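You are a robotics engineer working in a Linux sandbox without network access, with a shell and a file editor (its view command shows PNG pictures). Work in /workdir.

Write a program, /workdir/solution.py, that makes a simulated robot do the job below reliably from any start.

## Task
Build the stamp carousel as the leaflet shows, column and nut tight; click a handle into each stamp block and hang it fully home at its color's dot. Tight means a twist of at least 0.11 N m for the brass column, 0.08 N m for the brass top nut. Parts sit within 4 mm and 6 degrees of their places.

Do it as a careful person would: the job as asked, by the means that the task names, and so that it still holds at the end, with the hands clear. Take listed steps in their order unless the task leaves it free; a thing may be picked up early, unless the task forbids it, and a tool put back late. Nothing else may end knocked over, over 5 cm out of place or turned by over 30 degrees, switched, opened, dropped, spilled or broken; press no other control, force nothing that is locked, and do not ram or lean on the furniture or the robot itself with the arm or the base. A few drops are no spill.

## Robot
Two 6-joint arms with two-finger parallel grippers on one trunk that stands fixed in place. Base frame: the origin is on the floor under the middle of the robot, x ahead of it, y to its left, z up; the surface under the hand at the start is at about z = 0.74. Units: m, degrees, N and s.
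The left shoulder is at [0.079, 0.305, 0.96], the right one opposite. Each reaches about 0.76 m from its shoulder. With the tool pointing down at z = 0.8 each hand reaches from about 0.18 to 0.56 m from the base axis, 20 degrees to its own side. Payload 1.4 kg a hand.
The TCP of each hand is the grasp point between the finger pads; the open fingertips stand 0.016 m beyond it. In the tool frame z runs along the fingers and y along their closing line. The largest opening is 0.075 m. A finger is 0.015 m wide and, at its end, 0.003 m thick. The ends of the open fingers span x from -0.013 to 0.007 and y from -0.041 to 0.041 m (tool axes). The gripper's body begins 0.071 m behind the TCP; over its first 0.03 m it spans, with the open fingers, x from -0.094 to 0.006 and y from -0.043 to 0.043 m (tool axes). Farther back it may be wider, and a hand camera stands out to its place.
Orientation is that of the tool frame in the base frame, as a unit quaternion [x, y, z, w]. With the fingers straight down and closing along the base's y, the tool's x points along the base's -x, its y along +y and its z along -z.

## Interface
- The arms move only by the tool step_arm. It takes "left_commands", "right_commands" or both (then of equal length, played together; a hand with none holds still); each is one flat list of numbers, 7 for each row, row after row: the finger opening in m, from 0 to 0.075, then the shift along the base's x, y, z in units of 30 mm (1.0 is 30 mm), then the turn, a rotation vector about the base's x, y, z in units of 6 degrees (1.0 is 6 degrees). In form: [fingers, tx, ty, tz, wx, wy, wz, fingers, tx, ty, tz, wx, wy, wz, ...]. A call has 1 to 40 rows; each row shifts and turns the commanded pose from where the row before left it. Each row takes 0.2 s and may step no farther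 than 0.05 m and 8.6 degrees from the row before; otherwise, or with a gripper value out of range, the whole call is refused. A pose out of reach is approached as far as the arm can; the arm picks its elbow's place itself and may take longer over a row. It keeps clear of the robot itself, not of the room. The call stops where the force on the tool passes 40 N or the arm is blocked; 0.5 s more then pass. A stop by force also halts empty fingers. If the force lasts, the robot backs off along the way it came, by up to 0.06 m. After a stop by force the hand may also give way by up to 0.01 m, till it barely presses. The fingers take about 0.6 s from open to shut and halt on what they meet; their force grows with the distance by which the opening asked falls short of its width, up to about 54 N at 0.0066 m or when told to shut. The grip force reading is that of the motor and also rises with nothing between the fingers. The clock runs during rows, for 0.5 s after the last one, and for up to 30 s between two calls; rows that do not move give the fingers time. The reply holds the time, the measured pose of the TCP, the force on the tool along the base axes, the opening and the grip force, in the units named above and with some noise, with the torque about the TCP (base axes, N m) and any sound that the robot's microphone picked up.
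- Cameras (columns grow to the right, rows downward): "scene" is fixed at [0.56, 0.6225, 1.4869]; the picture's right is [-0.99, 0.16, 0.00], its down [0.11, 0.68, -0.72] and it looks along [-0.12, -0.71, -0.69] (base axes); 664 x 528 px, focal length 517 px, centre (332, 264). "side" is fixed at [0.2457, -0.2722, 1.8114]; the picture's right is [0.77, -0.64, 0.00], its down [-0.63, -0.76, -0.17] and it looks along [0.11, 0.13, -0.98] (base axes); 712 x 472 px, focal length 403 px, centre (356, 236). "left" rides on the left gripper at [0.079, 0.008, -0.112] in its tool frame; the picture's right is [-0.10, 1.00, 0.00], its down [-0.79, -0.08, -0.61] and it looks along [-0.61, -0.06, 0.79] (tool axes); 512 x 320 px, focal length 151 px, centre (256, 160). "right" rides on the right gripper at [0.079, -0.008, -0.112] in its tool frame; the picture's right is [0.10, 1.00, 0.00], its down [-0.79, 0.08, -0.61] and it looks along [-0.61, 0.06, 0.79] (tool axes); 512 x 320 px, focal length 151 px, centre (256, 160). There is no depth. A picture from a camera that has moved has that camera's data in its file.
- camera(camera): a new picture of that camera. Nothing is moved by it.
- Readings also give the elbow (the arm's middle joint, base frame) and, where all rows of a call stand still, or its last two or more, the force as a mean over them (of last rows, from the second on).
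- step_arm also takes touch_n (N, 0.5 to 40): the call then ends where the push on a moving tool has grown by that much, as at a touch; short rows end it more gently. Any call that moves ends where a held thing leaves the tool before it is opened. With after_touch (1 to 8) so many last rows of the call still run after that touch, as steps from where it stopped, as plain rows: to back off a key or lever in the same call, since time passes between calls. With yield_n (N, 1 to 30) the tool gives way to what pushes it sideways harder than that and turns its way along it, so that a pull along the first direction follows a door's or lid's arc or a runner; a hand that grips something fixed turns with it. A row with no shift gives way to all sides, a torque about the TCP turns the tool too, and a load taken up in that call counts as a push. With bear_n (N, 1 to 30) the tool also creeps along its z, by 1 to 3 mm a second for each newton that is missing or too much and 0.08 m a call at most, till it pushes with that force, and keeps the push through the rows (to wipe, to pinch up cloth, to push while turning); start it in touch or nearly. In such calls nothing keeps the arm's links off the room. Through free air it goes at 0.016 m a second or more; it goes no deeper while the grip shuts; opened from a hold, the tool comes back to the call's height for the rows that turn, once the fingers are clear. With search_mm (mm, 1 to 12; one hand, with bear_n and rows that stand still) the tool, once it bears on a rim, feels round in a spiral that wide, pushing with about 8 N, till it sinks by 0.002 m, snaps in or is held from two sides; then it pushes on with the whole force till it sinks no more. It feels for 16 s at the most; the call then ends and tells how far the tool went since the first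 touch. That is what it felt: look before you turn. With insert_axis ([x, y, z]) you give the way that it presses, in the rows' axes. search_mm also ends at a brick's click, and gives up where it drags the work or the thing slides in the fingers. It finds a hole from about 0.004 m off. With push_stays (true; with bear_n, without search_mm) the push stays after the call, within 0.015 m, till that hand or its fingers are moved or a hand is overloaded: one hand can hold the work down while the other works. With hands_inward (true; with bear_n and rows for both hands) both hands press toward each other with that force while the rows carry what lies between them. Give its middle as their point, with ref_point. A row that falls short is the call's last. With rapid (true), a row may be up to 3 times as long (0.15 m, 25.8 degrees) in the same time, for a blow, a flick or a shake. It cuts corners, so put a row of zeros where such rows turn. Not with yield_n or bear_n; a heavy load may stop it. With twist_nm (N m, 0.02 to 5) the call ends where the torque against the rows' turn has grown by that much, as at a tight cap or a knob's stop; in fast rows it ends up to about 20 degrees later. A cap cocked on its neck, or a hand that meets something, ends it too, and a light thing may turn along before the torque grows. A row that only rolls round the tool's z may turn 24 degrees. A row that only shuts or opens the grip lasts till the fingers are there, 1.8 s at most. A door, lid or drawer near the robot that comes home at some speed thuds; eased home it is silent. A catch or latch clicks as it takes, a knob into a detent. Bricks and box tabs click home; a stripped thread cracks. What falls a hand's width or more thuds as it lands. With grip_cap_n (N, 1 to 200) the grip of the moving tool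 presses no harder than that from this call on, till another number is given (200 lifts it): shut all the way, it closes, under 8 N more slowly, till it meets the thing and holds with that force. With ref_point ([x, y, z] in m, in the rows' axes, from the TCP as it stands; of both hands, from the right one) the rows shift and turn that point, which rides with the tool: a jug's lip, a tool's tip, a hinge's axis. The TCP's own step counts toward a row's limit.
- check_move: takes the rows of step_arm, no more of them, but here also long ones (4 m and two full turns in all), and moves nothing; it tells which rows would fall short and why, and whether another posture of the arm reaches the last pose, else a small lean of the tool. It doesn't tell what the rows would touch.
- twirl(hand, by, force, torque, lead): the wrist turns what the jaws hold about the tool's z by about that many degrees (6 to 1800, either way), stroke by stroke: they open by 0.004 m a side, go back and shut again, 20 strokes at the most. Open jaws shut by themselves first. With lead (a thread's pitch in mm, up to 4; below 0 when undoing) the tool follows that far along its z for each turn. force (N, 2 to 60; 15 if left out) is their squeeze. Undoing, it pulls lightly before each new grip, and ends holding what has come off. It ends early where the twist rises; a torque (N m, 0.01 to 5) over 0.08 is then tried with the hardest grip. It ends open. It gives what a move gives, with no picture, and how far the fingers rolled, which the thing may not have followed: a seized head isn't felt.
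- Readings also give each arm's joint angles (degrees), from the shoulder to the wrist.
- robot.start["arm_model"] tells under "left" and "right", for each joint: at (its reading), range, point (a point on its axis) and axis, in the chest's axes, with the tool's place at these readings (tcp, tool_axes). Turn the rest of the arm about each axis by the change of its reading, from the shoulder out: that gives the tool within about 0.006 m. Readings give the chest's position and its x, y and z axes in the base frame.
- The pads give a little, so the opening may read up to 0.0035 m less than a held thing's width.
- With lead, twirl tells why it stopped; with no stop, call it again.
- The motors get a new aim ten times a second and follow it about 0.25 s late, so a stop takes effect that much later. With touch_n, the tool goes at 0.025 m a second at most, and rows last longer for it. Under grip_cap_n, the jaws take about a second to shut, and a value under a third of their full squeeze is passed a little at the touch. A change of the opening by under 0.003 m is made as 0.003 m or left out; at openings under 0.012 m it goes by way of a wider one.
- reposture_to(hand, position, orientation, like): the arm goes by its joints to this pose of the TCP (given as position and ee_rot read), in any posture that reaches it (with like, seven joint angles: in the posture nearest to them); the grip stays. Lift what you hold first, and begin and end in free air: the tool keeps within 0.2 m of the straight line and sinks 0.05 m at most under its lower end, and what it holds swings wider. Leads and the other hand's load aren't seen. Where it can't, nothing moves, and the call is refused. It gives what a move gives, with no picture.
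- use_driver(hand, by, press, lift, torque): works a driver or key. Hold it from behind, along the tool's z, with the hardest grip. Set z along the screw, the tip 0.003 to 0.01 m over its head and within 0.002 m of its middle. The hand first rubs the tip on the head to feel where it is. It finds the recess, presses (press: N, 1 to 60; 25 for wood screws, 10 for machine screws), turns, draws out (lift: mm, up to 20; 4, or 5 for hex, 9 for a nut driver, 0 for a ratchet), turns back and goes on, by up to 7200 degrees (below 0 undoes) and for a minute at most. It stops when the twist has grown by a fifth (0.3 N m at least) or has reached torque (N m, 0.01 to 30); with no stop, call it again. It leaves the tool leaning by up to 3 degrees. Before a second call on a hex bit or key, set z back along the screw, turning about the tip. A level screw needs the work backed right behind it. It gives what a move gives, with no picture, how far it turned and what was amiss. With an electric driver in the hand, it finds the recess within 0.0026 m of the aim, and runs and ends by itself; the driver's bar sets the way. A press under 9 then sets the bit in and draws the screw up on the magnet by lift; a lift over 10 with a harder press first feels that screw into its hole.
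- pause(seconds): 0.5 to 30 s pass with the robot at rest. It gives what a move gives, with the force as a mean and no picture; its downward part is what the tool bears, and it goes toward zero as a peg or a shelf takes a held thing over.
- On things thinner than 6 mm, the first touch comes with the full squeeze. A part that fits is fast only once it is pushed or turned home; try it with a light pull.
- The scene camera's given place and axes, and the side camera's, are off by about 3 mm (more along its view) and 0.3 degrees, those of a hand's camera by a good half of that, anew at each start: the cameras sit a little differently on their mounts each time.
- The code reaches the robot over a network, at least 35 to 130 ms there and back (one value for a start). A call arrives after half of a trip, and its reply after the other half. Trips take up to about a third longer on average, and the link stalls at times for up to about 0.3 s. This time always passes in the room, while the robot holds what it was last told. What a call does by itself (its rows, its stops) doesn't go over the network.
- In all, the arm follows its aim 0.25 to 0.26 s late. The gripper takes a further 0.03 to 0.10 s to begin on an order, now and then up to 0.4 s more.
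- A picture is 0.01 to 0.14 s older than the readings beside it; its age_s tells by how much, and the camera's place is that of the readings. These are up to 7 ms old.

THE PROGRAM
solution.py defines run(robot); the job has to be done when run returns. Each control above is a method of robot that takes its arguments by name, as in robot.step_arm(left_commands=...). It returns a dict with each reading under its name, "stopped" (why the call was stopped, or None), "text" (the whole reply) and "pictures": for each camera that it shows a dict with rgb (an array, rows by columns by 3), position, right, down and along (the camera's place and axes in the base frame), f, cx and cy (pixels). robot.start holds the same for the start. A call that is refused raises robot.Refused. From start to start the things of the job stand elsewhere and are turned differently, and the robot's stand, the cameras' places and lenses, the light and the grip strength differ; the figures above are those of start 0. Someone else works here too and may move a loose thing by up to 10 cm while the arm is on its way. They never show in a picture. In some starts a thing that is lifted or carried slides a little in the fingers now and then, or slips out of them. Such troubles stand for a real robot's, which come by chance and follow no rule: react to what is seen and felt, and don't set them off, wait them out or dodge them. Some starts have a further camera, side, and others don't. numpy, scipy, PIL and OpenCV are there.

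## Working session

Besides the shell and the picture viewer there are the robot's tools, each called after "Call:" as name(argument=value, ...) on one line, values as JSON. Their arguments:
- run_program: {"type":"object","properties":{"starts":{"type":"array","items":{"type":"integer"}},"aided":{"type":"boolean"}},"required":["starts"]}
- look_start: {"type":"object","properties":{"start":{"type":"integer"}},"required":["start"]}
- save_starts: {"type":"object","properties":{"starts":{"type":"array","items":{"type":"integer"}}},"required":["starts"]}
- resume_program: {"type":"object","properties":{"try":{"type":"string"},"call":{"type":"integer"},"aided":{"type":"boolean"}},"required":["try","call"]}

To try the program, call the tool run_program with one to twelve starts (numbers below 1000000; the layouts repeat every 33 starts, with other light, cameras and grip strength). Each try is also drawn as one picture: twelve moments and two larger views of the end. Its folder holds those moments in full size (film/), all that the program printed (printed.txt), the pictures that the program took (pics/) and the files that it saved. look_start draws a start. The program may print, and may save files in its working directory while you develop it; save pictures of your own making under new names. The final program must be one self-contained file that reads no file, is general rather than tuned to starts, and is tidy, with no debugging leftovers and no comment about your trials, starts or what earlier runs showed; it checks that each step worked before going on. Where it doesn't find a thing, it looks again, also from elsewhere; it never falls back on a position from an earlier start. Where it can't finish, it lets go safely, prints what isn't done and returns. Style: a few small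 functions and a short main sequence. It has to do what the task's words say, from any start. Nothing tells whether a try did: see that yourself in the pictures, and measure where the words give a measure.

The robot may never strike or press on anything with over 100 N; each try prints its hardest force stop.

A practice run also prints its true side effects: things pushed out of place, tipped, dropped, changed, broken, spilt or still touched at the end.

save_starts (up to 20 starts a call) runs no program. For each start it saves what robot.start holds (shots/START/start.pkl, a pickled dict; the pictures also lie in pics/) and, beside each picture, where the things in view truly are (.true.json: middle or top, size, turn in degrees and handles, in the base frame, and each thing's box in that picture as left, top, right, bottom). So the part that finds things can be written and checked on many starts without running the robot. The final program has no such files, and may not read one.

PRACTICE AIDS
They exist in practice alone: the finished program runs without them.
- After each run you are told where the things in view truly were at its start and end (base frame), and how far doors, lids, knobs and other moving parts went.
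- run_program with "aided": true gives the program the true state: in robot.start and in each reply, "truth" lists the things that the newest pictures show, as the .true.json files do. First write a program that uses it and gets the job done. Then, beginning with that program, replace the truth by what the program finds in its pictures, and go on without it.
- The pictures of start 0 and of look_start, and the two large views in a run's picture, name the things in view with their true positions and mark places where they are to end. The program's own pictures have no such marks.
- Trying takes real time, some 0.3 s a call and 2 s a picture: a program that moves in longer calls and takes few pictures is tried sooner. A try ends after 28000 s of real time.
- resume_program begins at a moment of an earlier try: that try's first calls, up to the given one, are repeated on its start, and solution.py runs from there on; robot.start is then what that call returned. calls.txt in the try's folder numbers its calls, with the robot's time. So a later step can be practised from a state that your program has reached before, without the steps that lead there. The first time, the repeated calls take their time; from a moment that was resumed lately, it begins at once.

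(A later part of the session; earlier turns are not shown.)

```bash
cd /workdir; cat src/00_geometry.py src/10_calibration.py src/20_arm.py
```

```text
"""Builds the stamp carousel with two arms.

The hands' true poses come from matching the table's wood grain in the hand cameras against the
scene camera.  Parts are found by colour and measured by fitting their turned outlines to edges.
Poses are 4 x 4 matrices; a part's z runs up its axis from its bottom.
"""
from functools import lru_cache, partial
from itertools import product

import cv2
import numpy as np
from scipy.spatial import ConvexHull, cKDTree
from scipy.spatial.transform import Rotation

TABLE = 0.74
UP = np.array([0.0, 0.0, 1.0])
DOWN = np.diag([-1.0, 1.0, -1.0])
OPEN = 0.075
RANDOM = np.random.default_rng(0)


class Trouble(Exception):
    """A step did not work out."""


# ---------------------------------------------------------------- geometry

def unit(v):
    return v / (np.linalg.norm(v, axis=-1, keepdims=True) + 1e-12)


def norm(v):
    return np.linalg.norm(v, axis=-1)


def turn(rotvec):
    return Rotation.from_rotvec(rotvec).as_matrix()


def rotvec(matrix):
    return Rotation.from_matrix(matrix[..., :3, :3]).as_rotvec()


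def level(degrees):
    """Horizontal unit vectors with these bearings."""
    radians = np.radians(degrees)
    return np.stack([np.cos(radians), np.sin(radians), 0 * radians], -1)


def circle(count):
    return level(np.arange(count) * 360 / count)


def bearing(v):
    return np.degrees(np.arctan2(v[..., 1], v[..., 0]))


def angle(a, b):
    return np.degrees(np.arccos(np.clip((unit(a) * unit(b)).sum(-1), -1, 1)))


def swing(a, b):
    """The shortest rotation that takes direction a to direction b."""
    return turn(unit(np.cross(a, b + 1e-9)) * np.radians(angle(a, b))[..., None])


def attitude(yaw, lean=0.0, toward=0.0):
    """Tool axes: fingers down, turned by yaw, then leant so that they point toward a bearing."""
    return turn(np.radians(lean) * level(toward - 90)) @ turn(np.radians(yaw) * UP) @ DOWN


def frame(place=(0, 0, 0), axes=np.eye(3)):
    pose = np.zeros(np.broadcast_shapes(np.shape(place)[:-1], axes.shape[:-2]) + (4, 4))
    pose[..., :3, :3], pose[..., :3, 3], pose[..., 3, 3] = axes, place, 1
    return pose


def spot(pose, height=0.0):
    """The point at a height along a pose's z."""
    return pose[..., :3, 3] + height * axis(pose)


def axis(pose):
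    return pose[..., :3, 2]


def spin(degrees):
    """Turns about z."""
    return frame(axes=turn(np.multiply.outer(np.radians(degrees), UP)))


def pitch(degrees):
    """Turns about y."""
    return frame(axes=turn(np.multiply.outer(np.radians(degrees), [0, 1, 0])))


def inverse(pose):
    return np.linalg.inv(pose)


def carry(pose, points):
    """Points given in a pose's axes, as seen from outside."""
    return points @ np.swapaxes(pose[..., :3, :3], -1, -2) + pose[..., None, :3, 3]


def nudged(pose, change, pivot=0.0):
    """A pose shifted by change[:3] and turned by change[3:] about a point of its axis."""
    axes = turn(change[..., 3:]) @ pose[..., :3, :3]
    return frame(spot(pose, pivot) + change[..., :3] - pivot * axes[..., 2], axes)


def difference(goal, pose):
    """The change that takes a pose to the goal."""
    return np.concatenate([spot(goal) - spot(pose), rotvec(goal @ inverse(pose))], -1)


def at_height(p, z):
    return p * [1, 1, 0] + UP * z


# ---------------------------------------------------------------- pictures

COLOURS = ['red', 'orange', 'yellow', 'green', 'blue', 'purple']

# Log ratios to the table's wood: spread of red/green and green/blue, then (brightness, red/green, green/blue)
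# from shade to glare.
PALETTE = {
    'wood': [(.02, .03), (-1.1, -.13, -.27), (-.77, -.05, -.16), (-.54, -.02, -.08), (-.1, 0, 0), (.3, -.04, -.07)],
    'cork': [(.02, .03), (-.8, .02, -.09), (-.5, .04, -.02), (-.05, .06, .08), (.2, .04, .06)],
    'dark': [(.04, .045), (-1.4, -.32, -.46), (-.7, -.2, -.29), (0, -.14, -.18)],
    'walnut': [(.055, .05), (-1.3, -.02, -.35), (-.85, .09, -.2), (-.55, .1, -.13), (-.25, .03, -.14)],
    'brass': [(.045, .09), (-.9, .09, .06), (-.57, .11, .24), (-.2, .06, .31), (.2, -.02, .16), (.45, -.07, .04)],
    'red': [(.1, .05), (-1.0, .47, -.36), (-.55, .58, -.22), (-.3, .63, -.2), (0, .33, -.17)],
    'orange': [(.06, .1), (-.8, .35, -.03), (-.55, .39, .13), (-.1, .34, .24), (.15, .22, .07)],
    'yellow': [(.03, .1), (-.75, .05, .25), (-.3, .06, .45), (0, .05, .54), (.2, .03, .36)],
    'green': [(.08, .06), (-1.05, -.48, -.05), (-.55, -.54, .13), (-.25, -.57, .2), (0, -.36, .08)],
    'blue': [(.06, .05), (-1.05, -.44, -.6), (-.27, -.47, -.58), (0, -.3, -.44)],
    'purple': [(.06, .08), (-.9, .12, -.63), (-.23, .19, -.66), (0, .07, -.45)]}


class View:
    """A picture with the pose of its camera, and each material's share in each pixel."""

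    def __init__(self, picture):
        self.eye = np.array(picture['position'], float)
        self.axes = turn(rotvec(np.array([picture['right'], picture['down'], picture['along']], float).T))
        self.f = picture['f']
        self.centre = np.array([picture['cx'], picture['cy']]) - 0.5
        log = np.log(picture['rgb'].astype(np.float32) + 4)
        self.tones = np.dstack([log[..., :2] - log[..., 1:], log.mean(2)])
        self.wood = wood_pixels(self.tones)
        self.shares = material_shares(self.tones, self.wood)
        self.clear = np.ones(log.shape[:2], np.float32)

    def project(self, points):
        d = (points - self.eye) @ self.axes
        return self.centre + self.f * d[..., :2] / np.maximum(d[..., 2:], 1e-4)

    def cover(self, mask, corners):
        """Zeroes a mask where a convex solid shows."""
        if ((corners - self.eye) @ self.axes[:, 2]).min() > 0.01:
            cv2.fillConvexPoly(mask, cv2.convexHull(np.int32(self.project(corners) * 8)), 0, shift=3)

    def share(self, material, pixels):
        return lookup(self.shares[material], pixels) / 255


def hit(eye, rays, z=TABLE):
    return eye + rays * (z - eye[..., 2:]) / np.minimum(rays[..., 2:], -1e-6)


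def lookup(image, pixels, outside=0.0):
    """Bilinear samples of an image at pixels given as (..., 2)."""
    flat = np.clip(pixels, -99, 9999).astype(np.float32).reshape(-1, 2)
    padded = np.concatenate([flat, np.zeros((256 - len(flat) % 256, 2), np.float32)]).reshape(-1, 256, 2)
    found = cv2.remap(image, padded, None, cv2.INTER_LINEAR, borderValue=[outside] * 4)
    return found.reshape((-1,) + image.shape[2:])[:len(flat)].reshape(pixels.shape[:-1] + image.shape[2:])


def blur(image, sigma):
    return cv2.GaussianBlur(image, (0, 0), sigma)


def wood_pixels(tones):
    """The mask of bare table, known by the picture's main brownish tint."""
    tint = blur(tones[..., :2], 0.8)
    likely = (tint[..., 0] > 0.04) & (tint[..., 0] < 0.32) & (tint[..., 1] > 0.08) & (tint[..., 1] < 0.5)
    middle = np.median(tint[likely], axis=0) if likely.any() else np.array([0.14, 0.18])
    near = np.all(np.abs(tint - middle) < [0.07, 0.13], axis=-1).astype(np.uint8)
    return cv2.erode(cv2.medianBlur(near, 3), np.ones((5, 5)))


def material_shares(tones, wood):
    lit = tones[wood > 0] if wood.any() else tones.reshape(-1, 3)
    lit = np.median(lit[lit[:, 2] >= np.median(lit[:, 2])], axis=0)
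    red, green, bright = np.moveaxis(blur(tones, 0.6) - lit, -1, 0)
    odds = {}
    for material, (spread, *nodes) in PALETTE.items():
        levels, reds, greens = np.array(nodes).T
        miss = (((red - np.interp(bright, levels, reds)) / spread[0]) ** 2
                + ((green - np.interp(bright, levels, greens)) / spread[1]) ** 2
                + ((bright - np.clip(bright, levels[0], levels[-1])) / 0.15) ** 2)
        odds[material] = np.float32((1 + miss / 8) ** -5 / np.prod(spread))
    total = sum(odds.values()) + 1.0
    return {material: np.uint8(255 * value / total) for material, value in odds.items()}

# ---------------------------------------------------------------- arm model and its calibration

JOINTS = [0, 1, 3, 4, 5, 6]
OFFSET = np.radians([[0.4, -0.4, 0.6, 0.0, 1.0, 0.0], [0.5, 0.7, 0.7, 2.2, 2.0, 2.5]])      # mean and doubt
FLEX = np.radians([[0.0, 0.05, -0.04, 0.45, 1.0, 0.1], [0.001, 0.02, 0.05, 0.1, 0.2, 0.2]])     # per N m
WORKING = np.radians([15.0, 30.0, 95.0, 55.0, 90.0, 0.0])


class Chain:
    """Forward and inverse kinematics of one arm, in radians."""

    def __init__(self, model, chest):
        self.zero = np.radians(model['at'])[JOINTS]
        self.limits = np.radians(model['range'])[JOINTS].T
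        self.points = np.array(model['point'])[JOINTS] + chest
        self.axes = unit(np.array(model['axis'])[JOINTS])
        self.tcp = np.array(model['tcp']) + chest
        self.tool = turn(rotvec(np.array(model['tool_axes']).T))
        tcp, tool, points, axes = self.frames(np.radians([0, 0, 90, 0, 90, 0]))
        wrist = at_height(points[4], points[3, 2])
        self.root, self.mirror = at_height(points[0], points[1, 2]), np.sign(axes[0, 2])
        self.shoulder, self.upper = norm(points[1] - self.root), norm(points[2] - points[1])
        self.fore, self.link, self.lever = points[3] - points[2], norm(wrist - points[3]), (tcp - wrist) @ tool

    def frames(self, q):
        """The tool's place and axes, and a point on each joint's axis with its direction."""
        R, t, points, axes = np.eye(3), np.zeros(3), [], []
        for point, axis, step in zip(self.points, self.axes, turn(self.axes * (q - self.zero)[:, None])):
            points.append(R @ point + t)
            axes.append(R @ axis)
            R = R @ step
            t = points[-1] - R @ point
        return R @ self.tcp + t, R @ self.tool, np.array(points), np.array(axes)

    def pose(self, q):
        return frame(*self.frames(q)[:2])

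    def solve(self, tool):
        """The joint angles for tool poses; nan where they are out of reach."""
        x, y, z = np.moveaxis(tool[..., :3, :3], -1, 0)
        wrist = spot(tool) - tool[..., :3, :3] @ self.lever - self.root
        outward = level(bearing(wrist))
        dip = np.arctan2(-z[..., 2], (z * outward).sum(-1))
        far = norm(wrist[..., :2]) - self.shoulder - self.link * np.cos(dip)
        high = wrist[..., 2] + self.link * np.sin(dip)
        span, upper, fore = np.hypot(far, high), self.upper, norm(self.fore)
        with np.errstate(invalid='ignore'):
            lift = np.pi / 2 - np.arctan2(high, far) - np.arccos((upper ** 2 + span ** 2 - fore ** 2) / (2 * upper * span))
            elbow = np.arccos((span ** 2 - upper ** 2 - fore ** 2) / (2 * upper * fore)) + np.arctan2(*self.fore[::-2])
        over = np.sin(dip)[..., None] * outward + np.cos(dip)[..., None] * UP
        aside = np.arcsin(np.clip((np.cross(z, UP) * outward).sum(-1), -1, 1))
        roll = np.arctan2((y * over).sum(-1), -(x * over).sum(-1))
        return np.stack([self.mirror * np.radians(bearing(wrist)), lift, elbow, dip - lift - elbow + np.pi / 2,
                         np.pi / 2 - self.mirror * aside, self.mirror * roll], -1)

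    def load(self, q):
        """Rough gravity torque on each joint."""
        p, R, points, axes = self.frames(q)
        centres = np.array([points[0], (points[1] + points[2]) / 2, (points[2] + points[3]) / 2,
                            points[4], points[5], p + R @ [-0.035, 0, -0.1]])
        weights = 9.8 * np.array([0, 1.3, 1.0, 0.45, 0.4, 0.7])
        levers = (weights[None, :, None] * (centres[None] - points[:, None]) * np.triu(np.ones((6, 6)))[..., None])
        return (np.cross(levers.sum(1), -UP) * axes).sum(1)


class Grain:
    """The table's wood grain as the scene camera shows it from above."""
    CELL = 0.002

    def __init__(self, view):
        self.eye = view.eye.copy()
        grid = self.grid([0.15, -0.95], [0.95, 0.85])
        self.corner = grid[0, 0, :2]
        self.layers = np.zeros(grid.shape[:2] + (4,), np.float32)
        self.add(view)

    def add(self, view):
        """Fills in what the scene camera did not show so far."""
        grain, seen = self.stripes(view, self.grid([0.15, -0.95], [0.95, 0.85]))
        layers = np.dstack([grain, seen, *np.gradient(grain, self.CELL)])
        new = (cv2.erode(seen, np.ones((3, 3))) > 0) & (self.layers[..., 1] == 0)
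        self.layers[new] = layers[new]

    @classmethod
    def grid(cls, low, high):
        x, y = np.meshgrid(*[np.arange(a, b, cls.CELL) for a, b in zip(low, high)], indexing='ij')
        return np.dstack([x, y, np.full_like(x, TABLE)])

    @staticmethod
    def stripes(view, grid):
        both = lookup(np.dstack([view.tones[..., 2], view.wood]), view.project(grid))
        seen = (both[..., 1] > 0.99).astype(np.float32)
        fine, coarse = [blur(both[..., 0] * seen, s) / (blur(seen, s) + 1e-4) for s in (1.0, 4.0)]
        grain = (fine - coarse) * seen
        return grain / (np.sqrt(blur(grain ** 2, 8) / (blur(seen, 8) + 1e-3)) + 0.005), seen

    def samples(self, view, count):
        """Rays to bare table near a hand camera, with the grain seen along them."""
        grid = self.grid(view.eye[:2] - 0.36, view.eye[:2] + 0.36)
        grain, seen = self.stripes(view, grid)
        rays = grid - view.eye
        reach = np.linalg.norm(rays, axis=-1)
        good = (cv2.erode(seen, np.ones((3, 3))) > 0) & (reach < 0.45) & (rays[..., 2] < -0.3 * reach)
        pick = np.random.default_rng(0).permutation(good.sum())[:count]
        return rays[good][pick], grain[good][pick], good.sum()

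    def at(self, points, error):
        """Grain, validity and slope at table points, given the scene camera's error."""
        seen = hit(self.eye, (points - self.eye - error[:3]) @ turn(error[3:]))
        return lookup(self.layers, ((seen[..., :2] - self.corner) / self.CELL)[..., ::-1])

    def match(self, eye, rays, grain, error):
        """Correlation, and normal equations for a shift and turn of the hand camera and of the scene camera."""
        points = hit(eye, rays)
        found = self.at(points, error)
        good = found[:, 1] > 0.99
        if good.sum() < 200:
            return 0.0, np.zeros((12, 12)), np.zeros(12)
        points, found, grain = points[good], found[good], grain[good]
        columns = []
        for origin, sign in ((eye, 1), (self.eye, -1)):
            d = points - origin
            slope = np.c_[found[:, 2:], -(found[:, 2:] * d[:, :2]).sum(1) / d[:, 2]] * sign
            columns += [slope, np.cross(d, slope)]
        J, miss = np.hstack(columns), grain - found[:, 0]
        weighted = J.T / (1 + (miss / 0.7) ** 2) / 6
        return np.corrcoef(grain, found[:, 0])[0, 1], weighted @ J, weighted @ miss

    def polish(self, eye, rays, grain, error, x, doubt, rounds):
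        """Refines a shift and turn x of the camera whose inverse covariance is doubt."""
        for _ in range(rounds):
            score, H, g = self.match(eye + x[:3], rays @ turn(x[3:]).T, grain, error)
            x = x + np.linalg.solve(H[:6, :6] + doubt, g[:6] - doubt @ x)
        return score, x

    def register(self, view, error, covariance):
        """The shift and turn of a hand's view that fits the grain best, or None."""
        rays, grain, cells = self.samples(view, 3000)
        lost = np.trace(covariance[3:, 3:]) > np.radians(1.0) ** 2
        if cells < (12000 if lost else 4000):
            return None
        doubt, tries = np.linalg.inv(covariance), 6000 if lost else 300
        guesses = np.random.default_rng(1).multivariate_normal(np.zeros(6), 1.5 * covariance, tries)
        guesses[0] = 0
        points = hit(view.eye + guesses[:, None, :3], rays[:400] @ turn(guesses[:, 3:]).transpose(0, 2, 1))
        order = np.argsort(-self.at(points, error)[..., 0] @ grain[:400])[:tries // 400 + 2]
        fits = [self.polish(view.eye, rays[:1200], grain[:1200], error, guesses[i], doubt, 5) for i in order]
        score, x = self.polish(view.eye, rays, grain, error, max(fits, key=lambda f: f[0])[1], doubt, 5)
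        return x if score > 0.78 else None


class Calibration:
    """Kalman filter over the scene camera's error and each arm's offsets, sag, camera mount and base."""
    STRAY = np.diag([0.0006] * 3 + [np.radians(0.15)] * 3) ** 2      # what the model leaves open in one pose
    SLOTS = {'left': slice(6, 27), 'right': slice(27, 48)}

    def __init__(self, chains):
        self.grain = None
        self.state = np.zeros(48)
        self.covariance = np.diag(np.r_[[0.004] * 3, [0.005] * 3, np.zeros(42)] ** 2)
        for name, slot in self.SLOTS.items():
            p, _, points, axes = chains[name].frames(WORKING)
            tied = np.eye(21)
            tied[18:, :6] = -np.cross(axes, p - points).T       # the offsets hardly move the fingertips
            doubt = np.r_[OFFSET[1], FLEX[1], [0.0012] * 3, [0.003] * 3, [0.004] * 3]
            self.state[slot] = tied @ np.r_[OFFSET[0], FLEX[0], np.zeros(9)]
            self.covariance[slot, slot] = tied @ np.diag(doubt ** 2) @ tied.T

    def bend(self, arm, q):
        """How far the links lie from where the motors read."""
        values = self.state[self.SLOTS[arm.name]]
        return values[:6] + values[6:12] * arm.chain.load(q)

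    def base(self, arm):
        return self.state[self.SLOTS[arm.name]][18:]

    def pose(self, arm, q):
        return frame(self.base(arm)) @ arm.chain.pose(q + self.bend(arm, q))

    def freeze(self, views):
        """Fixes the scene camera's error, and with it the frame to measure in; moves earlier views into that frame."""
        known = np.linalg.solve(self.covariance[:6, :6] + 1e-12 * np.eye(6), self.covariance[:6])
        self.covariance = self.covariance - self.covariance[:, :6] @ known
        for view in views:
            x = self.grain.register(view, self.state[:6], np.diag([0.004] * 3 + [0.006] * 3) ** 2)
            if x is not None:
                view.eye, view.axes = view.eye + x[:3], turn(x[3:]) @ view.axes

    def place_scene(self, view):
        view.eye = view.eye + self.state[:3]
        view.axes = turn(self.state[3:6]) @ view.axes

    def predict(self, arm, view, mount):
        """Sets a hand's view to the modelled pose; returns that pose's derivative by the state."""
        slot = self.SLOTS[arm.name]
        values = self.state[slot]
        p, R, points, axes = arm.chain.frames(arm.q + self.bend(arm, arm.q))
        eye = p + R @ (mount[0] + values[12:15])
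        view.eye, view.axes = eye + values[18:], R @ turn(values[15:18]) @ mount[1]
        joints = np.r_[np.cross(axes, eye - points).T, axes.T]
        J = np.zeros((6, len(self.state)))
        J[:, slot] = np.c_[joints, joints * arm.chain.load(arm.q), np.kron(np.eye(2), R), np.eye(6, 3)]
        return J

    def spread(self, J):
        """Covariance of a hand camera's pose against the grain map."""
        J = J.copy()
        J[:, :6] -= np.eye(6)
        J[:3, 3:6] -= np.cross(np.eye(3), [0.4, 0, TABLE] - self.grain.eye).T
        return J @ self.covariance @ J.T + 6 * self.STRAY

    def place_hand(self, arm, view):
        """Gives a hand's view its true pose and learns from it; returns what the model misses, or None."""
        p, R = arm.chain.frames(arm.q)[:2]
        mount = R.T @ (view.eye - p), R.T @ view.axes
        x = self.grain.register(view, self.state[:6], self.spread(self.predict(arm, view, mount)))
        if x is None:
            return None
        eye, axes = view.eye, view.axes = view.eye + x[:3], turn(x[3:]) @ view.axes
        _, H, g = self.grain.match(eye, *self.grain.samples(view, 6000)[:2], self.state[:6])
        before, n = self.state.copy(), len(self.state)
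        prior = np.linalg.inv(np.block([[self.covariance, np.zeros((n, 6))], [np.zeros((6, n)), self.STRAY]]))
        for _ in range(2):
            J = self.predict(arm, view, mount)
            off = np.r_[view.eye - eye, rotvec(view.axes @ axes.T)] - J @ (self.state - before)
            A = np.r_[np.c_[J, np.eye(6)], np.eye(6, n + 6)]
            covariance = np.linalg.inv(A.T @ H @ A + prior)
            step = covariance @ A.T @ (g - H[:, :6] @ off)
            self.state = before + step[:n]
        self.covariance = covariance[:n, :n]
        self.predict(arm, view, mount)
        shift = step[n:n + 3] + np.cross(step[n + 3:], spot(self.pose(arm, arm.q)) - view.eye)
        view.eye, view.axes = view.eye + step[n:n + 3], turn(step[n + 3:]) @ view.axes
        return np.r_[shift, step[n + 3:]]



# ---------------------------------------------------------------- moving an arm

SLACK = np.radians([[0.2, 0.25, 0.42, 0.24, 0.35, 0.3], [0, 0.04, 0, 0, 0, 0]])     # half dead band, and more per N m
STIFFNESS = np.array([80.0, 80.0, 80.0, 10.0, 10.0, 10.0])      # N m per radian


def eased(count):
    """Shares of a way for rows that start and end gently."""
    share = np.linspace(0, 1, count + 1)[1:]
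    return share - np.sin(2 * np.pi * share) / 10


class Arm:
    """Moves one hand by its true pose, making up for the joints' friction and give."""

    def __init__(self, rig, name):
        self.rig, self.name = rig, name
        self.sign = 1 if name == 'left' else -1
        self.chain = Chain(rig.robot.start['arm_model'][name], np.array(rig.robot.start['chest position']))
        self.side = np.zeros(6)         # where the motors' aim stands within the dead bands
        self.push = np.zeros(3)         # the force that the hand is to exert
        self.fix = np.eye(4)            # what the model missed in the last picture, in tool axes
        self.opening = OPEN
        self.load = self.hold = None        # the part in the hand, and how it is held
        self.home = frame([0.2, 0.33 * self.sign, 0.95], attitude(0))
        self.read(rig.robot.start)

    @property
    def other(self):
        return self.rig.arms[self.sign > 0]

    def read(self, reply):
        q = np.radians(reply[self.name + '_joint angles'])[JOINTS]
        p, R, points, axes = self.chain.frames(q)
        read = Rotation.from_quat(reply[self.name + '_ee_rot']).as_matrix()
        J = np.r_[15 * np.cross(axes, p - points).T, axes.T, np.eye(6)]
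        miss = np.r_[15 * (reply[self.name + '_position'] - p), rotvec(read @ R.T), np.zeros(6)]
        self.q = q + np.linalg.lstsq(J, miss, rcond=None)[0]        # both readings are rounded
        self.width = reply[self.name + '_grip_width']
        self.force = np.array(reply[self.name + '_ft_force'])
        self.torque = np.array(reply[self.name + '_ft_torque'])

    def pose(self, q=None):
        return self.rig.calibration.pose(self, self.q if q is None else q) @ self.fix

    def links(self, tool):
        return self.chain.solve(frame(-self.rig.calibration.base(self)) @ tool @ inverse(self.fix))

    def joints(self, tool):
        """Motor angles that bring the hand truly to a pose."""
        q = links = self.links(tool)
        if np.isnan(links).any():
            raise Trouble(f'the {self.name} hand cannot reach {np.round(spot(tool), 3)}')
        for _ in range(2):
            q = links - self.rig.calibration.bend(self, q)
        return q

    def room(self, tools):
        """How many degrees the joints stay from their limits and from a straight elbow at these poses."""
        links = self.links(tools)
        q = links - self.rig.calibration.bend(self, WORKING)
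        room = np.minimum(q - self.chain.limits[0], self.chain.limits[1] - q).min(-1)
        return np.nan_to_num(np.minimum(np.degrees(room), np.degrees(links[..., 2]) / 1.5 - 15), nan=-90)

    def straight(self, goal, step=0.02):
        """Motor angles along a straight line to a pose."""
        start, turns = self.pose(), np.degrees(np.abs(self.joints(goal) - self.q)) / [2, 1.5, 2, 3, 4, 5]
        change = difference(goal, start)
        return [self.joints(nudged(start, change * share)) for share in eased(int(max(norm(change[:3]) / step, *turns)) + 2)]

    def slack(self, q):
        return SLACK[0] + SLACK[1] * np.abs(self.chain.load(q))

    def aim(self, q):
        """The commanded pose that holds the arm at q against friction and the push."""
        p, _, points, axes = self.chain.frames(q)
        return self.chain.pose(q + self.side * self.slack(q) + np.cross(axes, p - points) @ self.push / STIFFNESS)

    def rows(self, path, push=None):
        """Rows of step_arm for a path of motor angles, along which the push changes evenly."""
        rows, before, aim = [], self.q, self.aim(self.q)
        for q, force in zip(path, np.linspace(self.push, self.push if push is None else push, len(path) + 1)[1:]):
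            self.side, self.push = np.clip(self.side + (q - before) / np.radians(0.12), -1, 1), force
            change = difference(self.aim(q), aim)
            shift, twist = change[:3], np.degrees(change[3:])
            count = int(max(norm(shift) / 0.049, norm(twist) / 8.5)) + 1
            rows += [[self.opening, *(shift / 0.03 / count), *(twist / 6 / count)]] * count
            before, aim = q, nudged(aim, change)
        return rows

    def play(self, rows, **options):
        """Runs rows; returns why they were stopped, or None."""
        for first in range(0, len(rows), 40):
            commands = [float(x) for x in np.ravel(rows[first:first + 40])]
            reply = self.rig.call('step_arm', **{self.name + '_commands': commands}, **options)
            if reply['stopped']:
                self.side = np.zeros(6)
                return reply['stopped']
        return None

    def follow(self, path, push=None):
        stopped = self.play(self.rows(path, push))
        if stopped:
            raise Trouble(f'the {self.name} arm stopped: {stopped}')
        self.side = np.clip(self.side + (path[-1] - self.q) / self.slack(self.q), -1, 1)

    def line(self, goal, step=0.02):
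        self.follow(self.straight(goal, step))

    def press(self, push):
        """Changes the force that the hand exerts, staying where it is."""
        self.follow([self.q] * (int(norm(push - self.push) / 2) + 1), push)

    def settle(self, goal, within, tip, along):
        """Nudges a point of the hand until it is that near its goal across a direction, and within 2 mm along it.
        Returns False where something is in the way."""
        asked, target = np.zeros(3), carry(goal, tip[None])[0]
        start = carry(self.pose(), tip[None])[0]
        for count in range(10):
            at = carry(self.pose(), tip[None])[0]
            if norm(asked - (at - start)) > 0.025:
                self.line(frame(at - start - asked) @ self.pose())
                return False
            _, _, points, axes = self.chain.frames(self.q)
            moves, miss, across = np.cross(axes, at - points), target - at, np.eye(3) - np.outer(along, along)
            if norm(miss) > 0.006 or norm(difference(goal, self.pose())[3:]) > np.radians(2.5 + count / 4):
                asked += miss
                self.line(goal, 0.005)
                continue
            if abs(miss @ along) > 0.002 * (1 + count / 8):
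                steps = [np.linalg.pinv(moves.T * np.isin(range(6), (big, 3, 4)), 0.1) @ miss for big in (1, 2)]
                step = min(steps, key=lambda step: norm(step @ moves - miss) + 0.05 * norm(step))
            elif norm(across @ miss) > within * (1 + count / 8):
                step = np.linalg.pinv(across @ moves.T * np.isin(range(6), (3, 4)), 0.3) @ miss     # the wrist sticks least
            else:
                break
            asked += step @ moves
            self.follow([self.q + step / 2, self.q + step])
        return True

    def grip(self, opening, force=200):
        self.opening = opening
        self.play([[opening, 0, 0, 0, 0, 0, 0]], grip_cap_n=force)

    def look(self):
        """A picture of the hand's camera with its true pose."""
        view = View(self.rig.robot.camera(camera=self.name)['pictures'][self.name])
        change = self.rig.calibration.place_hand(self, view)
        model = self.rig.calibration.pose(self, self.q)
        self.fix = np.eye(4) if change is None else inverse(model) @ nudged(model, change)
        return self.rig.mask_hands(view)


class Rig:
    """The robot with its two arms and their calibration, and what it knows of the table and the parts."""

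    def __init__(self, robot):
        self.robot = robot
        self.arms = self.left, self.right = Arm(self, 'left'), Arm(self, 'right')
        self.calibration = Calibration({arm.name: arm.chain for arm in self.arms})
        self.table = self.builder = self.site = None
        self.parts, self.heard = [], ''
        self.stock = ['foot', 'column', 'wheel', 'nut'] + [f'{colour} block' for colour in COLOURS] + ['handle'] * 6

    def call(self, control, **arguments):
        try:
            reply = getattr(self.robot, control)(**arguments)
        except self.robot.Refused as refusal:
            raise Trouble(f'{control} was refused: {refusal}')
        for arm in self.arms:
            arm.read(reply)
        self.heard += ' '.join(line for line in reply['text'].split('\n') if line.startswith('heard'))
        return reply

    def mask_hands(self, view):
        for arm in self.arms:
            for piece in hand(arm.width).pieces:
                view.cover(view.clear, carry(arm.pose(), piece))
        view.clear = cv2.erode(view.clear, np.ones((3, 3)))
        return view

    def scene(self):
        view = View(self.robot.camera(camera='scene')['pictures']['scene'])
        if self.calibration.grain is None:
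            self.calibration.grain = Grain(view)
        else:
            self.calibration.grain.add(view)
        self.calibration.place_scene(view)
        return self.mask_hands(view)
```

```bash
cd /workdir; cat src/30_shapes.py src/40_vision.py src/50_table.py
```

```text
# ---------------------------------------------------------------- shapes of the parts and the hands

class Shape:
    """A turned solid, in mm.  Its profile runs from the bottom's middle outward and up, as (height, radius);
    a word in it names the material from there on.  Its rests are the ways that it may lie about, as the
    height of its middle over the table and the tilt of its axis; dots are (material, middle, radius)."""

    def __init__(self, profile, middle, rests, dots=()):
        corners, self.materials = [], []
        for entry in profile:
            if isinstance(entry, str):
                material = entry
            else:
                corners.append(entry)
                self.materials.append(material)
        self.corners, self.middle, self.rests, self.dots = np.array(corners) / 1000, middle / 1000, rests, dots
        self.height, self.radius = self.corners.max(0)
        self.material = self.materials[np.searchsorted(self.corners[:, 0] >= self.middle, True) - 1]
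        self.table = self.distances()
        self.surface = self.skin(min(0.008, self.radius / 3))[0]
        self.probes = self.spread_probes()

    def distances(self):
        """Signed distance to the surface, on a grid of millimetres over height and radius."""
        s, r = np.meshgrid(np.arange(-0.04, self.height + 0.04, 0.001), np.arange(0, self.radius + 0.04, 0.001))
        grid, sides = np.dstack([s, r])[:, :, None] - self.corners[:-1], np.diff(self.corners, axis=0)
        share = np.clip((grid * sides).sum(-1) / (sides ** 2).sum(-1), 0, 1)
        distance = norm(grid - share[..., None] * sides).min(-1)
        outline = np.float32(self.corners * 1000)
        inside = [cv2.pointPolygonTest(outline, (a * 1000, b * 1000 + 0.01), False) > 0 for a, b in zip(s.flat, r.flat)]
        return np.where(np.reshape(inside, s.shape), -distance, distance).astype(np.float32)

    def gap(self, local):
        """Distance from points in the shape's own axes to its surface, up to 4 cm."""
        cells = np.stack([local[..., 2] + 0.04, norm(local[..., :2])], -1) * 1000
        return lookup(self.table, cells, 0.04)

    def skin(self, spacing):
        """Points on the surface with their normals and materials."""
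        points, normals, materials = [], [], []
        for a, b, material in zip(self.corners, self.corners[1:], self.materials):
            count = int(norm(b - a) / spacing) + 1
            for s, r in a + np.outer((np.arange(count) + 0.5) / count, b - a):
                around = circle(int(2 * np.pi * r / spacing) + 3)
                points.append(around * r + UP * s)
                normals.append(unit(around * (b - a)[0] - UP * (b - a)[1]))
                materials += [material] * len(around)
        return np.vstack(points), np.vstack(normals), np.array(materials)

    def spread_probes(self):
        """Points just under the surface by material, and points just off it with their normals."""
        points, normals, materials = self.skin(0.003)
        pick = RANDOM.permutation(np.flatnonzero(materials == self.material))[:70]
        inside = [(self.material, points[pick] - 0.002 * normals[pick], 1.0)]
        inside += [(material, middle + circle(3) * radius / 3, 0.25) for material, middle, radius in self.dots]
        pick = RANDOM.permutation(np.flatnonzero(self.gap(points + 0.006 * normals) > 0.005))[:140]
        halo, normals = points[pick] + 0.006 * normals[pick], normals[pick]
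        if self.radius > 0.05:
            halo, normals = circle(30) * (self.radius + 0.012), np.zeros((30, 3))
        return inside, halo, normals

    def edges(self, eye):
        """Points of the outline as seen from an eye in the shape's own axes: place, tangent, outward, material."""
        found, sides = [], unit(np.diff(self.corners, axis=0))
        spacing = max(0.0015, self.radius / 12)
        for a, b, (ds, dr), material in zip(self.corners, self.corners[1:], sides, self.materials):
            count = int(norm(b - a) / spacing)
            for s, r in a + np.outer((np.arange(count) + 0.5) / max(count, 1), b - a):
                graze = (r * ds + dr * (eye[2] - s)) / (ds * norm(eye[:2]) + 1e-9)
                if abs(graze) < 1:
                    for out in level(bearing(eye) + np.degrees(np.arccos(graze)) * np.array([1, -1])):
                        found.append((out * r + UP * s, out * dr + UP * ds, out * ds - UP * dr, material))
        for i, (s, r) in enumerate(self.corners[1:-1]):
            for out in circle(int(2 * np.pi * r / spacing) + 1):
                point, normals = out * r + UP * s, [out * ds - UP * dr for ds, dr in sides[i:i + 2]]
                facing = [normal @ (eye - point) > 0 for normal in normals]
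                if facing[0] != facing[1]:
                    found.append((point, np.cross(UP, out), sum(normals), self.materials[i + facing[1]]))
                elif facing[0] and self.materials[i] != self.materials[i + 1]:
                    found.append((point, np.cross(UP, out), out * sides[i, 1] + UP * sides[i, 0], self.materials[i]))
        for material, middle, radius in self.dots:
            found += [(middle + out * radius, np.cross(UP, out), out, material) for out in circle(20)]
        points, tangents, outward, materials = map(np.array, zip(*found))
        rays = points[:, None] + unit(eye - points)[:, None] * np.geomspace(0.002, 0.13, 70)[:, None]
        seen = self.gap(rays).min(1) > -0.0005
        return points[seen], tangents[seen], outward[seen], materials[seen]

    def hulls(self):
        """Convex pieces that make up the solid."""
        rings = [circle(16) * r + UP * s for s, r in self.corners]
        return [np.vstack(pair) for pair in zip(rings, rings[1:])]


def block(colour):
    return ['dark', (0, 0), (0, 17), colour, (2.5, 17), (2.5, 19), (20, 19), (21, 18), 'dark']


def handle(tip):
    grip = [(13, 8), (16, 5), (37.5, 5), (38.5, 11.3), (45, 12.3), (52, 11.8), (57, 8.5), (59, 4), (59, 0)]
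    return ['brass', (tip + 9, 8), 'walnut'] + [(tip + height, radius) for height, radius in grip]


SLOT = {colour: -60 * i for i, colour in enumerate(COLOURS)}       # bearings on the wheel
SHAPES = {
    'foot': Shape(['dark', (0, 0), (0, 62), (5, 62), (7, 59), (18, 19), (20, 17), (20, 3.6), (30, 3.6), (30, 0)], 6, [(6, 0)]),
    'wheel': Shape(['dark', (0, 0), (0, 76), (4, 76), (4, 13), (22, 13), (22, 4.3), (12, 4.3), (12, 0)], 3, [(3, 0)],
                   [(colour, level(SLOT[colour]) * 0.0313 + UP * 0.0043, 0.0077) for colour in COLOURS]),
    **{f'{colour} stamp': Shape(block(colour) + handle(12), 11, [(11, 0), (17.5, 97)]) for colour in COLOURS},
    **{f'{colour} block': Shape(block(colour) + [(21, 4), (12, 4), (12, 0)], 11, [(11, 0), (19, 90)]) for colour in COLOURS},
    'column': Shape(['brass', (0, 0), (0, 15), (3, 15), (12, 9), (76, 8.5), (81, 12.5), (84, 12.5), (84, 4), (108, 4),
                     (108, 2.7), (117, 2.7), (117, 0)], 42, [(14, 91.5), (42, 0)]),
    'nut': Shape(['brass', (0, 0), (0, 13), (15, 13), (19, 11), (22.5, 6.5), (24, 0)], 11, [(11, 0), (13, 90)]),
    'handle': Shape(['walnut', (0, 0), (0, 3.6), 'brass', (8.5, 3.8)] + handle(0), 47,
                    [(12.3, 90), (52, 0), (12.3, 103), (27.3, 90), (12, 180)])}


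class Part:
    """A part with its pose: on the table, in a hand, or built into the carousel."""

    def __init__(self, kind, pose):
        self.kind, self.shape, self.mount = kind, SHAPES[kind], pose
        self.holder, self.score = None, 1.0
        self.built = self.sure = False      # let go of in the carousel, and seen to be right there

    @property
    def pose(self):
        return self.holder.pose() @ self.mount if self.holder else self.mount

    @pose.setter
    def pose(self, pose):
        self.mount = inverse(self.holder.pose()) @ pose if self.holder else pose

    @property
    def middle(self):
        return spot(self.pose, self.shape.middle)

    @property
    def surface(self):
        return carry(self.pose, self.shape.surface)

    def pass_to(self, arm):
        """Notes that a hand, or none, holds the part from now on."""
        pose = self.pose
        if self.holder:
            self.holder.load = None
        if arm:
            arm.load = self
        self.holder = arm
        self.pose = pose


def slab(*levels):
    """Corners of a convex piece of the hand, from levels (z, least x, most x, least y, most y) in mm."""
    return np.array([[x, y, z] for z, *box in levels for x in box[:2] for y in box[2:]]) / 1000


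FINGER = [slab((17.5, -12, 4, 0, 3), (-2, -29, 5, 0, 9)),
          slab((-2, -29, 5, 0, 9), (-25, -55, 5, 0, 17), (-55, -85, 5, 0, 26), (-66, -85, 6, 0, 29))]
BODY = [slab((-61, -94, 6, -43, 43), (-85, -94, 6, -43, 43)),
        slab((-85, -75, -13, -31, 31), (-200, -75, -13, -31, 31))]
CAMERA_AND_WRIST = [slab((-106, 0, 99, -25, 25), (-135, 0, 99, -25, 25)),
                    slab((-130, -90, 0, -45, 45), (-275, -90, 0, -45, 45))]
PAD = np.array([-0.004, 0.0, 0.008])        # the middle of the finger pads


class Hand:
    """The solid of a hand in its tool axes."""

    def __init__(self, opening):
        self.pieces = [(piece + [0, opening / 2, 0]) * [1, side, 1] for piece in FINGER for side in (1, -1)] + BODY
        hulls = [ConvexHull(piece) for piece in self.pieces + CAMERA_AND_WRIST]
        self.planes = [np.unique(hull.equations.round(5), axis=0) for hull in hulls]
        edges = [pair for hull in hulls for pair in hull.points[hull.simplices[:, :2]]]
        self.corners = np.vstack([hull.points for hull in hulls])
        points = [np.linspace(a, b, int(norm(b - a) / 0.012) + 2) for a, b in edges] + [self.corners]
        self.surface = np.unique(np.vstack(points).round(4), axis=0)

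    def gap(self, local):
        """Roughly the distance from points to the hand, up to 4 cm."""
        gaps = np.full(local.shape[:-1], 0.04)
        near = (np.abs(local - [0, 0, -0.13]) < [0.14, 0.11, 0.19]).all(-1)
        gaps[near] = np.min([(planes[:, :3] @ local[near].T + planes[:, 3:]).max(0) for planes in self.planes], 0)
        return np.minimum(gaps, 0.04)


@lru_cache(maxsize=None)
def whole_millimetre_hand(millimetres):
    return Hand(millimetres / 1000)


def hand(opening):
    return whole_millimetre_hand(round(opening * 1000))


# ---------------------------------------------------------------- finding and measuring parts

GRID, CELL = Grain.grid([0.15, -0.9], [0.95, 0.8])[::2, ::2], 2 * Grain.CELL


def climb(score, size, rounds=5, count=250):
    """The x, in standard deviations of its prior, for which a log likelihood is highest."""
    mean, covariance = np.zeros(size), np.eye(size)
    for _ in range(rounds):
        x = mean + RANDOM.standard_normal((count, size)) @ np.linalg.cholesky(covariance).T * 1.3
        best = x[np.argsort(norm(x) ** 2 / 2 - score(x))[:count // 10]]
        mean, covariance = best.mean(0), np.cov(best.T) + 0.04 * covariance
    return mean


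def sights(views, points, others):
    """The best views of some points, each with a mask of what neither hands nor other parts hide, and a weight."""
    found, centre = [], points.mean(0)
    for view in views:
        depth = (centre - view.eye) @ view.axes[:, 2]
        clear = lookup(view.clear, view.project(points)).mean()
        if depth > 0.03 and clear > 0.02:
            found.append((view, min(view.f / depth / 800, 1.0), clear))
    masked = []
    for view, weight, _ in sorted(found, key=lambda entry: -entry[1] * entry[2])[:4]:
        mask = view.clear.copy()
        rays = points[:, None] + unit(view.eye - points)[:, None] * np.arange(0.006, 0.2, 0.003)[:, None]
        for other in others:
            if norm(other.middle - centre) < 0.3 and other.shape.gap(carry(inverse(other.pose), rays)).min() < 0:
                for hull in other.shape.hulls():
                    view.cover(mask, carry(other.pose, hull))
        masked.append((view, mask, weight))
    return masked


def sample(part):
    """Some points of a part's surface, clear of its two ends."""
    points = part.shape.surface[np.abs(part.shape.surface[:, 2] / part.shape.height - 0.55) < 0.44]
    return carry(part.pose, points[::len(points) // 60 + 1])


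def agreement(shape, poses, masked):
    """How well the pictures' colours bear out these poses: near 1 for the true one."""
    inside, halo, normals = shape.probes
    total = np.zeros(len(poses))
    for material, points, importance in inside + [(shape.material, halo, -0.6)]:
        points, have, seen = carry(poses, points), 0.0, 0.02
        for view, mask, weight in masked:
            pixels = view.project(points)
            weights = weight * lookup(mask, pixels)
            if importance < 0:
                gaze = unit(spot(poses[0]) - view.eye) @ poses[:, :3, :3]
                weights = weights * np.exp(-(gaze @ normals.T / 0.3) ** 2)
            have, seen = have + (weights * view.share(material, pixels)).mean(1), seen + weights.mean(1)
        total = total + importance * have / seen
    return total / sum(importance for _, _, importance in inside)


def edge_strengths(shape, pose, view, mask):
    """For each point of the outline: how edge-like the picture is across it, and how a change of pose moves it."""
    points, tangents, outward, materials = shape.edges(carry(inverse(pose), view.eye[None])[0])
    points, R = carry(pose, points), pose[:3, :3]
    pixels = view.project(points)
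    slopes = (view.project(points[:, None] + 1e-4 * np.eye(3)) - pixels[:, None]) / 1e-4
    normals = unit(np.einsum('ni,nij->nj', tangents @ R.T, slopes))[:, ::-1] * [1, -1]
    pull = np.einsum('nij,nj->ni', slopes, normals)
    sign = np.sign((pull * (outward @ R.T)).sum(1))[:, None]
    lines = pixels[:, None] + (normals * sign)[:, None] * np.arange(-20, 21)[:, None] / 2
    tones = lookup(blur(view.tones, 0.6), lines) * [2.2, 2.0, 1.0]
    step = norm(tones[:, 5:-3] - tones[:, 3:-5])
    own = np.zeros(lines.shape[:2])
    for material in set(materials):
        own[materials == material] = view.share(material, lines[materials == material])
    own = (own[:, :-2] + own[:, 1:-1] + own[:, 2:]) / 3
    strength = step / (step + 0.2) * (0.25 + own[:, :-6] * (1 - own[:, 6:]))
    seen = lookup(mask, lines[:, 16:25]).min(1) > 0.5
    moves = np.c_[pull, np.cross(points - spot(pose, shape.middle), pull)] * sign
    return np.float32(strength[seen]), moves[seen]


def fit(shape, pose, masked, freedom):
    """Fits a pose to the pictures.  The rows of freedom are its likely shifts and turns about its middle."""
    moved = lambda x: nudged(pose, x @ freedom, shape.middle)
    x = climb(lambda x: 150 * agreement(shape, moved(x), masked), len(freedom), 3, 150)
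    for scale in (0.5, 0.25):
        found = [edge_strengths(shape, moved(x), view, mask) for view, mask, _ in masked]
        if sum(len(strength) for strength, _ in found) < 12:
            return pose, 0.0
        strength, moves = map(np.concatenate, zip(*found))
        likely = np.log(0.06 + strength)

        def score(step):
            across = np.clip(16 + 2 * step * scale @ freedom @ moves.T, 0, 32)
            cells = np.dstack([across, np.broadcast_to(np.arange(len(moves)), across.shape)])
            return 0.5 * lookup(likely, cells).sum(1) + (norm(step) ** 2 - norm(x + step * scale) ** 2) / 2
        x = x + scale * climb(score, len(freedom), 6)
    return moved(x), agreement(shape, moved(x)[None], masked)[0]


def resting(shape, shift=0.003):
    """The freedom of a part that lies or stands on something."""
    tilt = 0.07 if shape is SHAPES['handle'] else 0.005
    return np.diag([shift, shift, 0.0005, tilt, tilt, 0.08])


def material_map(views, grid, material):
    """The share of a material at points, over the views that show them."""
    have, seen = 0.0, 0.1
    for view in views:
        pixels = view.project(grid)
        weights = lookup(view.clear, pixels) * np.clip(view.f / norm(grid - view.eye) / 800, 0, 1)
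        have, seen = have + weights * view.share(material, pixels), seen + weights
    return np.float32(have / seen)


def peaks(shape, views, allowed, height, count):
    """Places where the middle of such a shape may be."""
    grid = GRID + UP * height / 1000
    share, sigma = material_map(views, grid, shape.material), 0.45 * shape.radius / CELL
    blob = (blur(share, sigma) - 0.7 * blur(share, 2.5 * sigma)) * allowed
    tops = (blob == cv2.dilate(blob, np.ones((7, 7)))) & (blob > 0.08)
    return grid[tops][np.argsort(-blob[tops])[:count]]


def guess(shape, masked, place, rest):
    """The best pose of a shape that rests in a given way near a place, and its agreement."""
    long = shape.height > 0.1
    count = 500 if shape.dots or long else 150 if rest[1] % 180 else 40
    spread, best = 0.02 if long else 0.003 + shape.radius / 15, (-1.0, None)
    for scale in (1.0, 0.5, 1.0, 1.0) if long else (1.0, 0.5):
        middles = place + RANDOM.normal(0, spread * scale, (count, 3)) * [1, 1, 0]
        poses = frame(middles) @ spin(RANDOM.uniform(0, 360, count)) @ pitch(rest[1]) @ frame(-UP * shape.middle)
        start = poses[agreement(shape, poses, masked).argmax()]
        moved = lambda x: nudged(start, x @ np.diag([spread / 2, spread / 2, 0, 0, 0, 0.15])[[0, 1, 5]], shape.middle)
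        pose = moved(climb(lambda x: 150 * agreement(shape, moved(x), masked), 3, 3, 50))
        best = max(best, (agreement(shape, pose[None], masked)[0], pose), key=lambda entry: entry[0])
        place = spot(best[1], shape.middle)
        if best[0] < 0.12:
            break
    return best


def search(kind, count, views, allowed, known):
    """Finds up to so many parts of a kind, clear of those that are known."""
    shape, likely, found = SHAPES[kind], [], []
    for rank, rest in enumerate(shape.rests):
        for place in peaks(shape, views, allowed, rest[0], count + 3):
            score, pose = guess(shape, sights(views, place + circle(8) * shape.radius, known), place, rest)
            likely.append((score - rank * (0.015 if kind == 'handle' else 0.2), pose))
    for score, pose in sorted(likely, key=lambda entry: -entry[0]):
        part = Part(kind, pose)
        core = carry(pose, UP * np.linspace(0.2, 0.9, 6)[:, None] * shape.height)
        apart = all(other.shape.gap(carry(inverse(other.pose), core)).min() > 0.003 for other in known + found)
        if score > 0.1 and apart and len(found) < count:
            part.pose, part.score = fit(shape, pose, sights(views, sample(part), known + found), resting(shape))
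            if part.score > 0.25:
                found.append(part)
    return found


# ---------------------------------------------------------------- the table, and keeping clear of what is on it

def patches(mask, size):
    """The convex hulls of a mask's large patches that are so many cells wide, the largest first."""
    wide = cv2.morphologyEx(np.uint8(mask), cv2.MORPH_OPEN, np.ones((size, size)))
    outlines = cv2.findContours(wide, cv2.RETR_EXTERNAL, cv2.CHAIN_APPROX_SIMPLE)[0]
    return [cv2.fillConvexPoly(np.zeros_like(wide), cv2.convexHull(outline), 1)
            for outline in sorted(outlines, key=cv2.contourArea, reverse=True) if cv2.contourArea(outline) > 400]


def distance_map(mask):
    return (cv2.distanceTransform(np.uint8(mask == 0), cv2.DIST_L2, 5) - 0.5) * CELL


def on_map(image, points, outside):
    return lookup(image, ((points[..., :2] - GRID[0, 0, :2]) / CELL)[..., ::-1], outside)


class Table:
    """The table's top, the cork rack on it, and large things that are no parts."""
    RACK = np.array([0.05, 0.0825, 0.015])      # its corner from the middle of its underside

    def __init__(self, views):
        self.bare = blur(material_map(views, GRID, 'wood') + material_map(views, GRID, 'cork'), 1) > 0.62
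        self.top = (patches(self.bare, 7) or [np.uint8(self.bare)])[0]
        self.edge, self.clutter = distance_map(1 - self.top), np.ones_like(self.top, np.float32)
        cork = material_map(views, GRID + UP * self.RACK, 'cork') * self.top
        place = GRID.reshape(-1, 3)[blur(cork, 9).argmax()]
        rim = np.array([[x, y, 0] for x, y in product(np.linspace(-1, 1, 15), repeat=2) if max(abs(x), abs(y)) == 1])
        inner, outer = [np.vstack([rim * (self.RACK + side * far) for far in (0.003, 0.008, 0.02)]) for side in (-1, 1)]
        placed = lambda x: nudged(frame(place), x @ np.diag([0.012, 0.02, 0, 0, 0, 0.5])[[0, 1, 5]])
        contrast = lambda poses: (on_map(cork, carry(poses, inner), 0.0) - on_map(cork, carry(poses, outer), 0.0)).sum(1)
        self.rack = placed(climb(lambda x: 5 * contrast(placed(x)), 3, 8))

    def note_clutter(self, parts):
        covered = (self.top > self.bare) & (self.rack_gap(GRID) > 0.02)
        for part in parts:
            covered &= norm((GRID - part.middle)[..., :2]) > part.shape.radius + 0.025
        self.clutter = distance_map(sum(patches(covered, 13), 0 * self.top))

    def rack_gap(self, points):
        return (np.abs(carry(inverse(self.rack), points)) - self.RACK).max(-1)

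    def gap(self, points):
        """How far points stay from the rack and the clutter."""
        return np.minimum(self.rack_gap(points), np.maximum(on_map(self.clutter, points, 1.0), points[..., 2] - TABLE - 0.3))


def others_than(rig, part):
    """Surface points of all parts but one."""
    return np.vstack([np.zeros((0, 3))] + [other.surface for other in rig.parts if other is not part])


def obstacles(arm):
    """Surface points of all that an arm must not touch on its way."""
    return np.vstack([others_than(arm.rig, arm.load), carry(arm.other.pose(), hand(arm.other.width).surface)])


def clearance(rig, solid, poses, cloud):
    """How far a solid stays from everything at each of these poses.  The flat table may be come nearer to."""
    surface = carry(poses, solid.surface)
    gaps = np.minimum(2.5 * (surface[..., 2] - TABLE), rig.table.gap(surface) if rig.table else 1.0)
    return np.minimum(gaps.min(-1), solid.gap(carry(inverse(poses), cloud)).min(-1, initial=1.0))


def free_room(rig, places, *without):
    """The radius of bare table round some places."""
    room = np.minimum(on_map(rig.table.edge, places, 0.0), rig.table.gap(places))
    for part in rig.parts:
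        if part not in without and not part.holder:
            room = np.minimum(room, cKDTree(part.surface[:, :2]).query(places[..., :2])[0])
    return room


def raised(arm, q, degrees):
    """Motor angles with the shoulder drawn back, which lifts the hand and, as far as can be, keeps its lean."""
    return np.clip(q + np.radians(degrees) * np.array([0, -1, 0, 1, 0, 0]), *(arm.chain.limits + [[0.04], [-0.04]]))


def through(corners):
    """Motor angles for rows that start and end gently and pass the given ones."""
    corners = np.array(corners)
    sizes = np.degrees(np.abs(np.diff(corners, axis=0))) / [4.5, 4.5, 5.5, 7, 7, 8]
    ends = np.r_[0, np.cumsum(sizes.max(1) + 1e-6)]
    along = ends[-1] * eased(int(1.15 * ends[-1]) + 3)
    return np.array([np.interp(along, ends, joint) for joint in corners.T]).T


def path_clearance(arm, path, cloud):
    tools = np.array([arm.pose(q) for q in path])
    gaps = clearance(arm.rig, hand(max(arm.opening, arm.width)), tools, cloud)
    if arm.load:
        gaps = np.minimum(gaps, clearance(arm.rig, arm.load.shape, tools @ arm.load.mount, cloud))
    return gaps


def travel(arm, goal):
    """Takes the hand to a pose, over whatever is in the way.  An idle other hand is parked first."""
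    if not arm.other.load and norm(spot(arm.other.pose()) - spot(arm.other.home)) > 0.03:
        swing_over(arm.other, arm.other.joints(arm.other.home))
    swing_over(arm, arm.joints(goal))


def swing_over(arm, goal):
    cloud, best = obstacles(arm), (-1.0, None)
    wanted = np.clip(0.8 * path_clearance(arm, [arm.q, goal], cloud).min(), 0.001, 0.025)
    for first, second in sorted(product((0, 6, 13, 22, 32), repeat=2), key=sum):
        path = through([arm.q, raised(arm, arm.q, first), raised(arm, goal, second), goal])
        gaps = path_clearance(arm, (path[1:] + path[:-1]) / 2, cloud)
        apart = np.minimum(np.abs(path - arm.q).max(1), np.abs(path - goal).max(1))[1:]
        spare = (gaps - np.interp(np.degrees(apart), [2, 9], [wanted, 0.028])).min()
        best = max(best, (spare, path), key=lambda entry: entry[0])
        if spare > 0:
            break
    if best[0] < -0.02:
        raise Trouble(f'the {arm.name} hand finds no free way')
    arm.follow(best[1])
```

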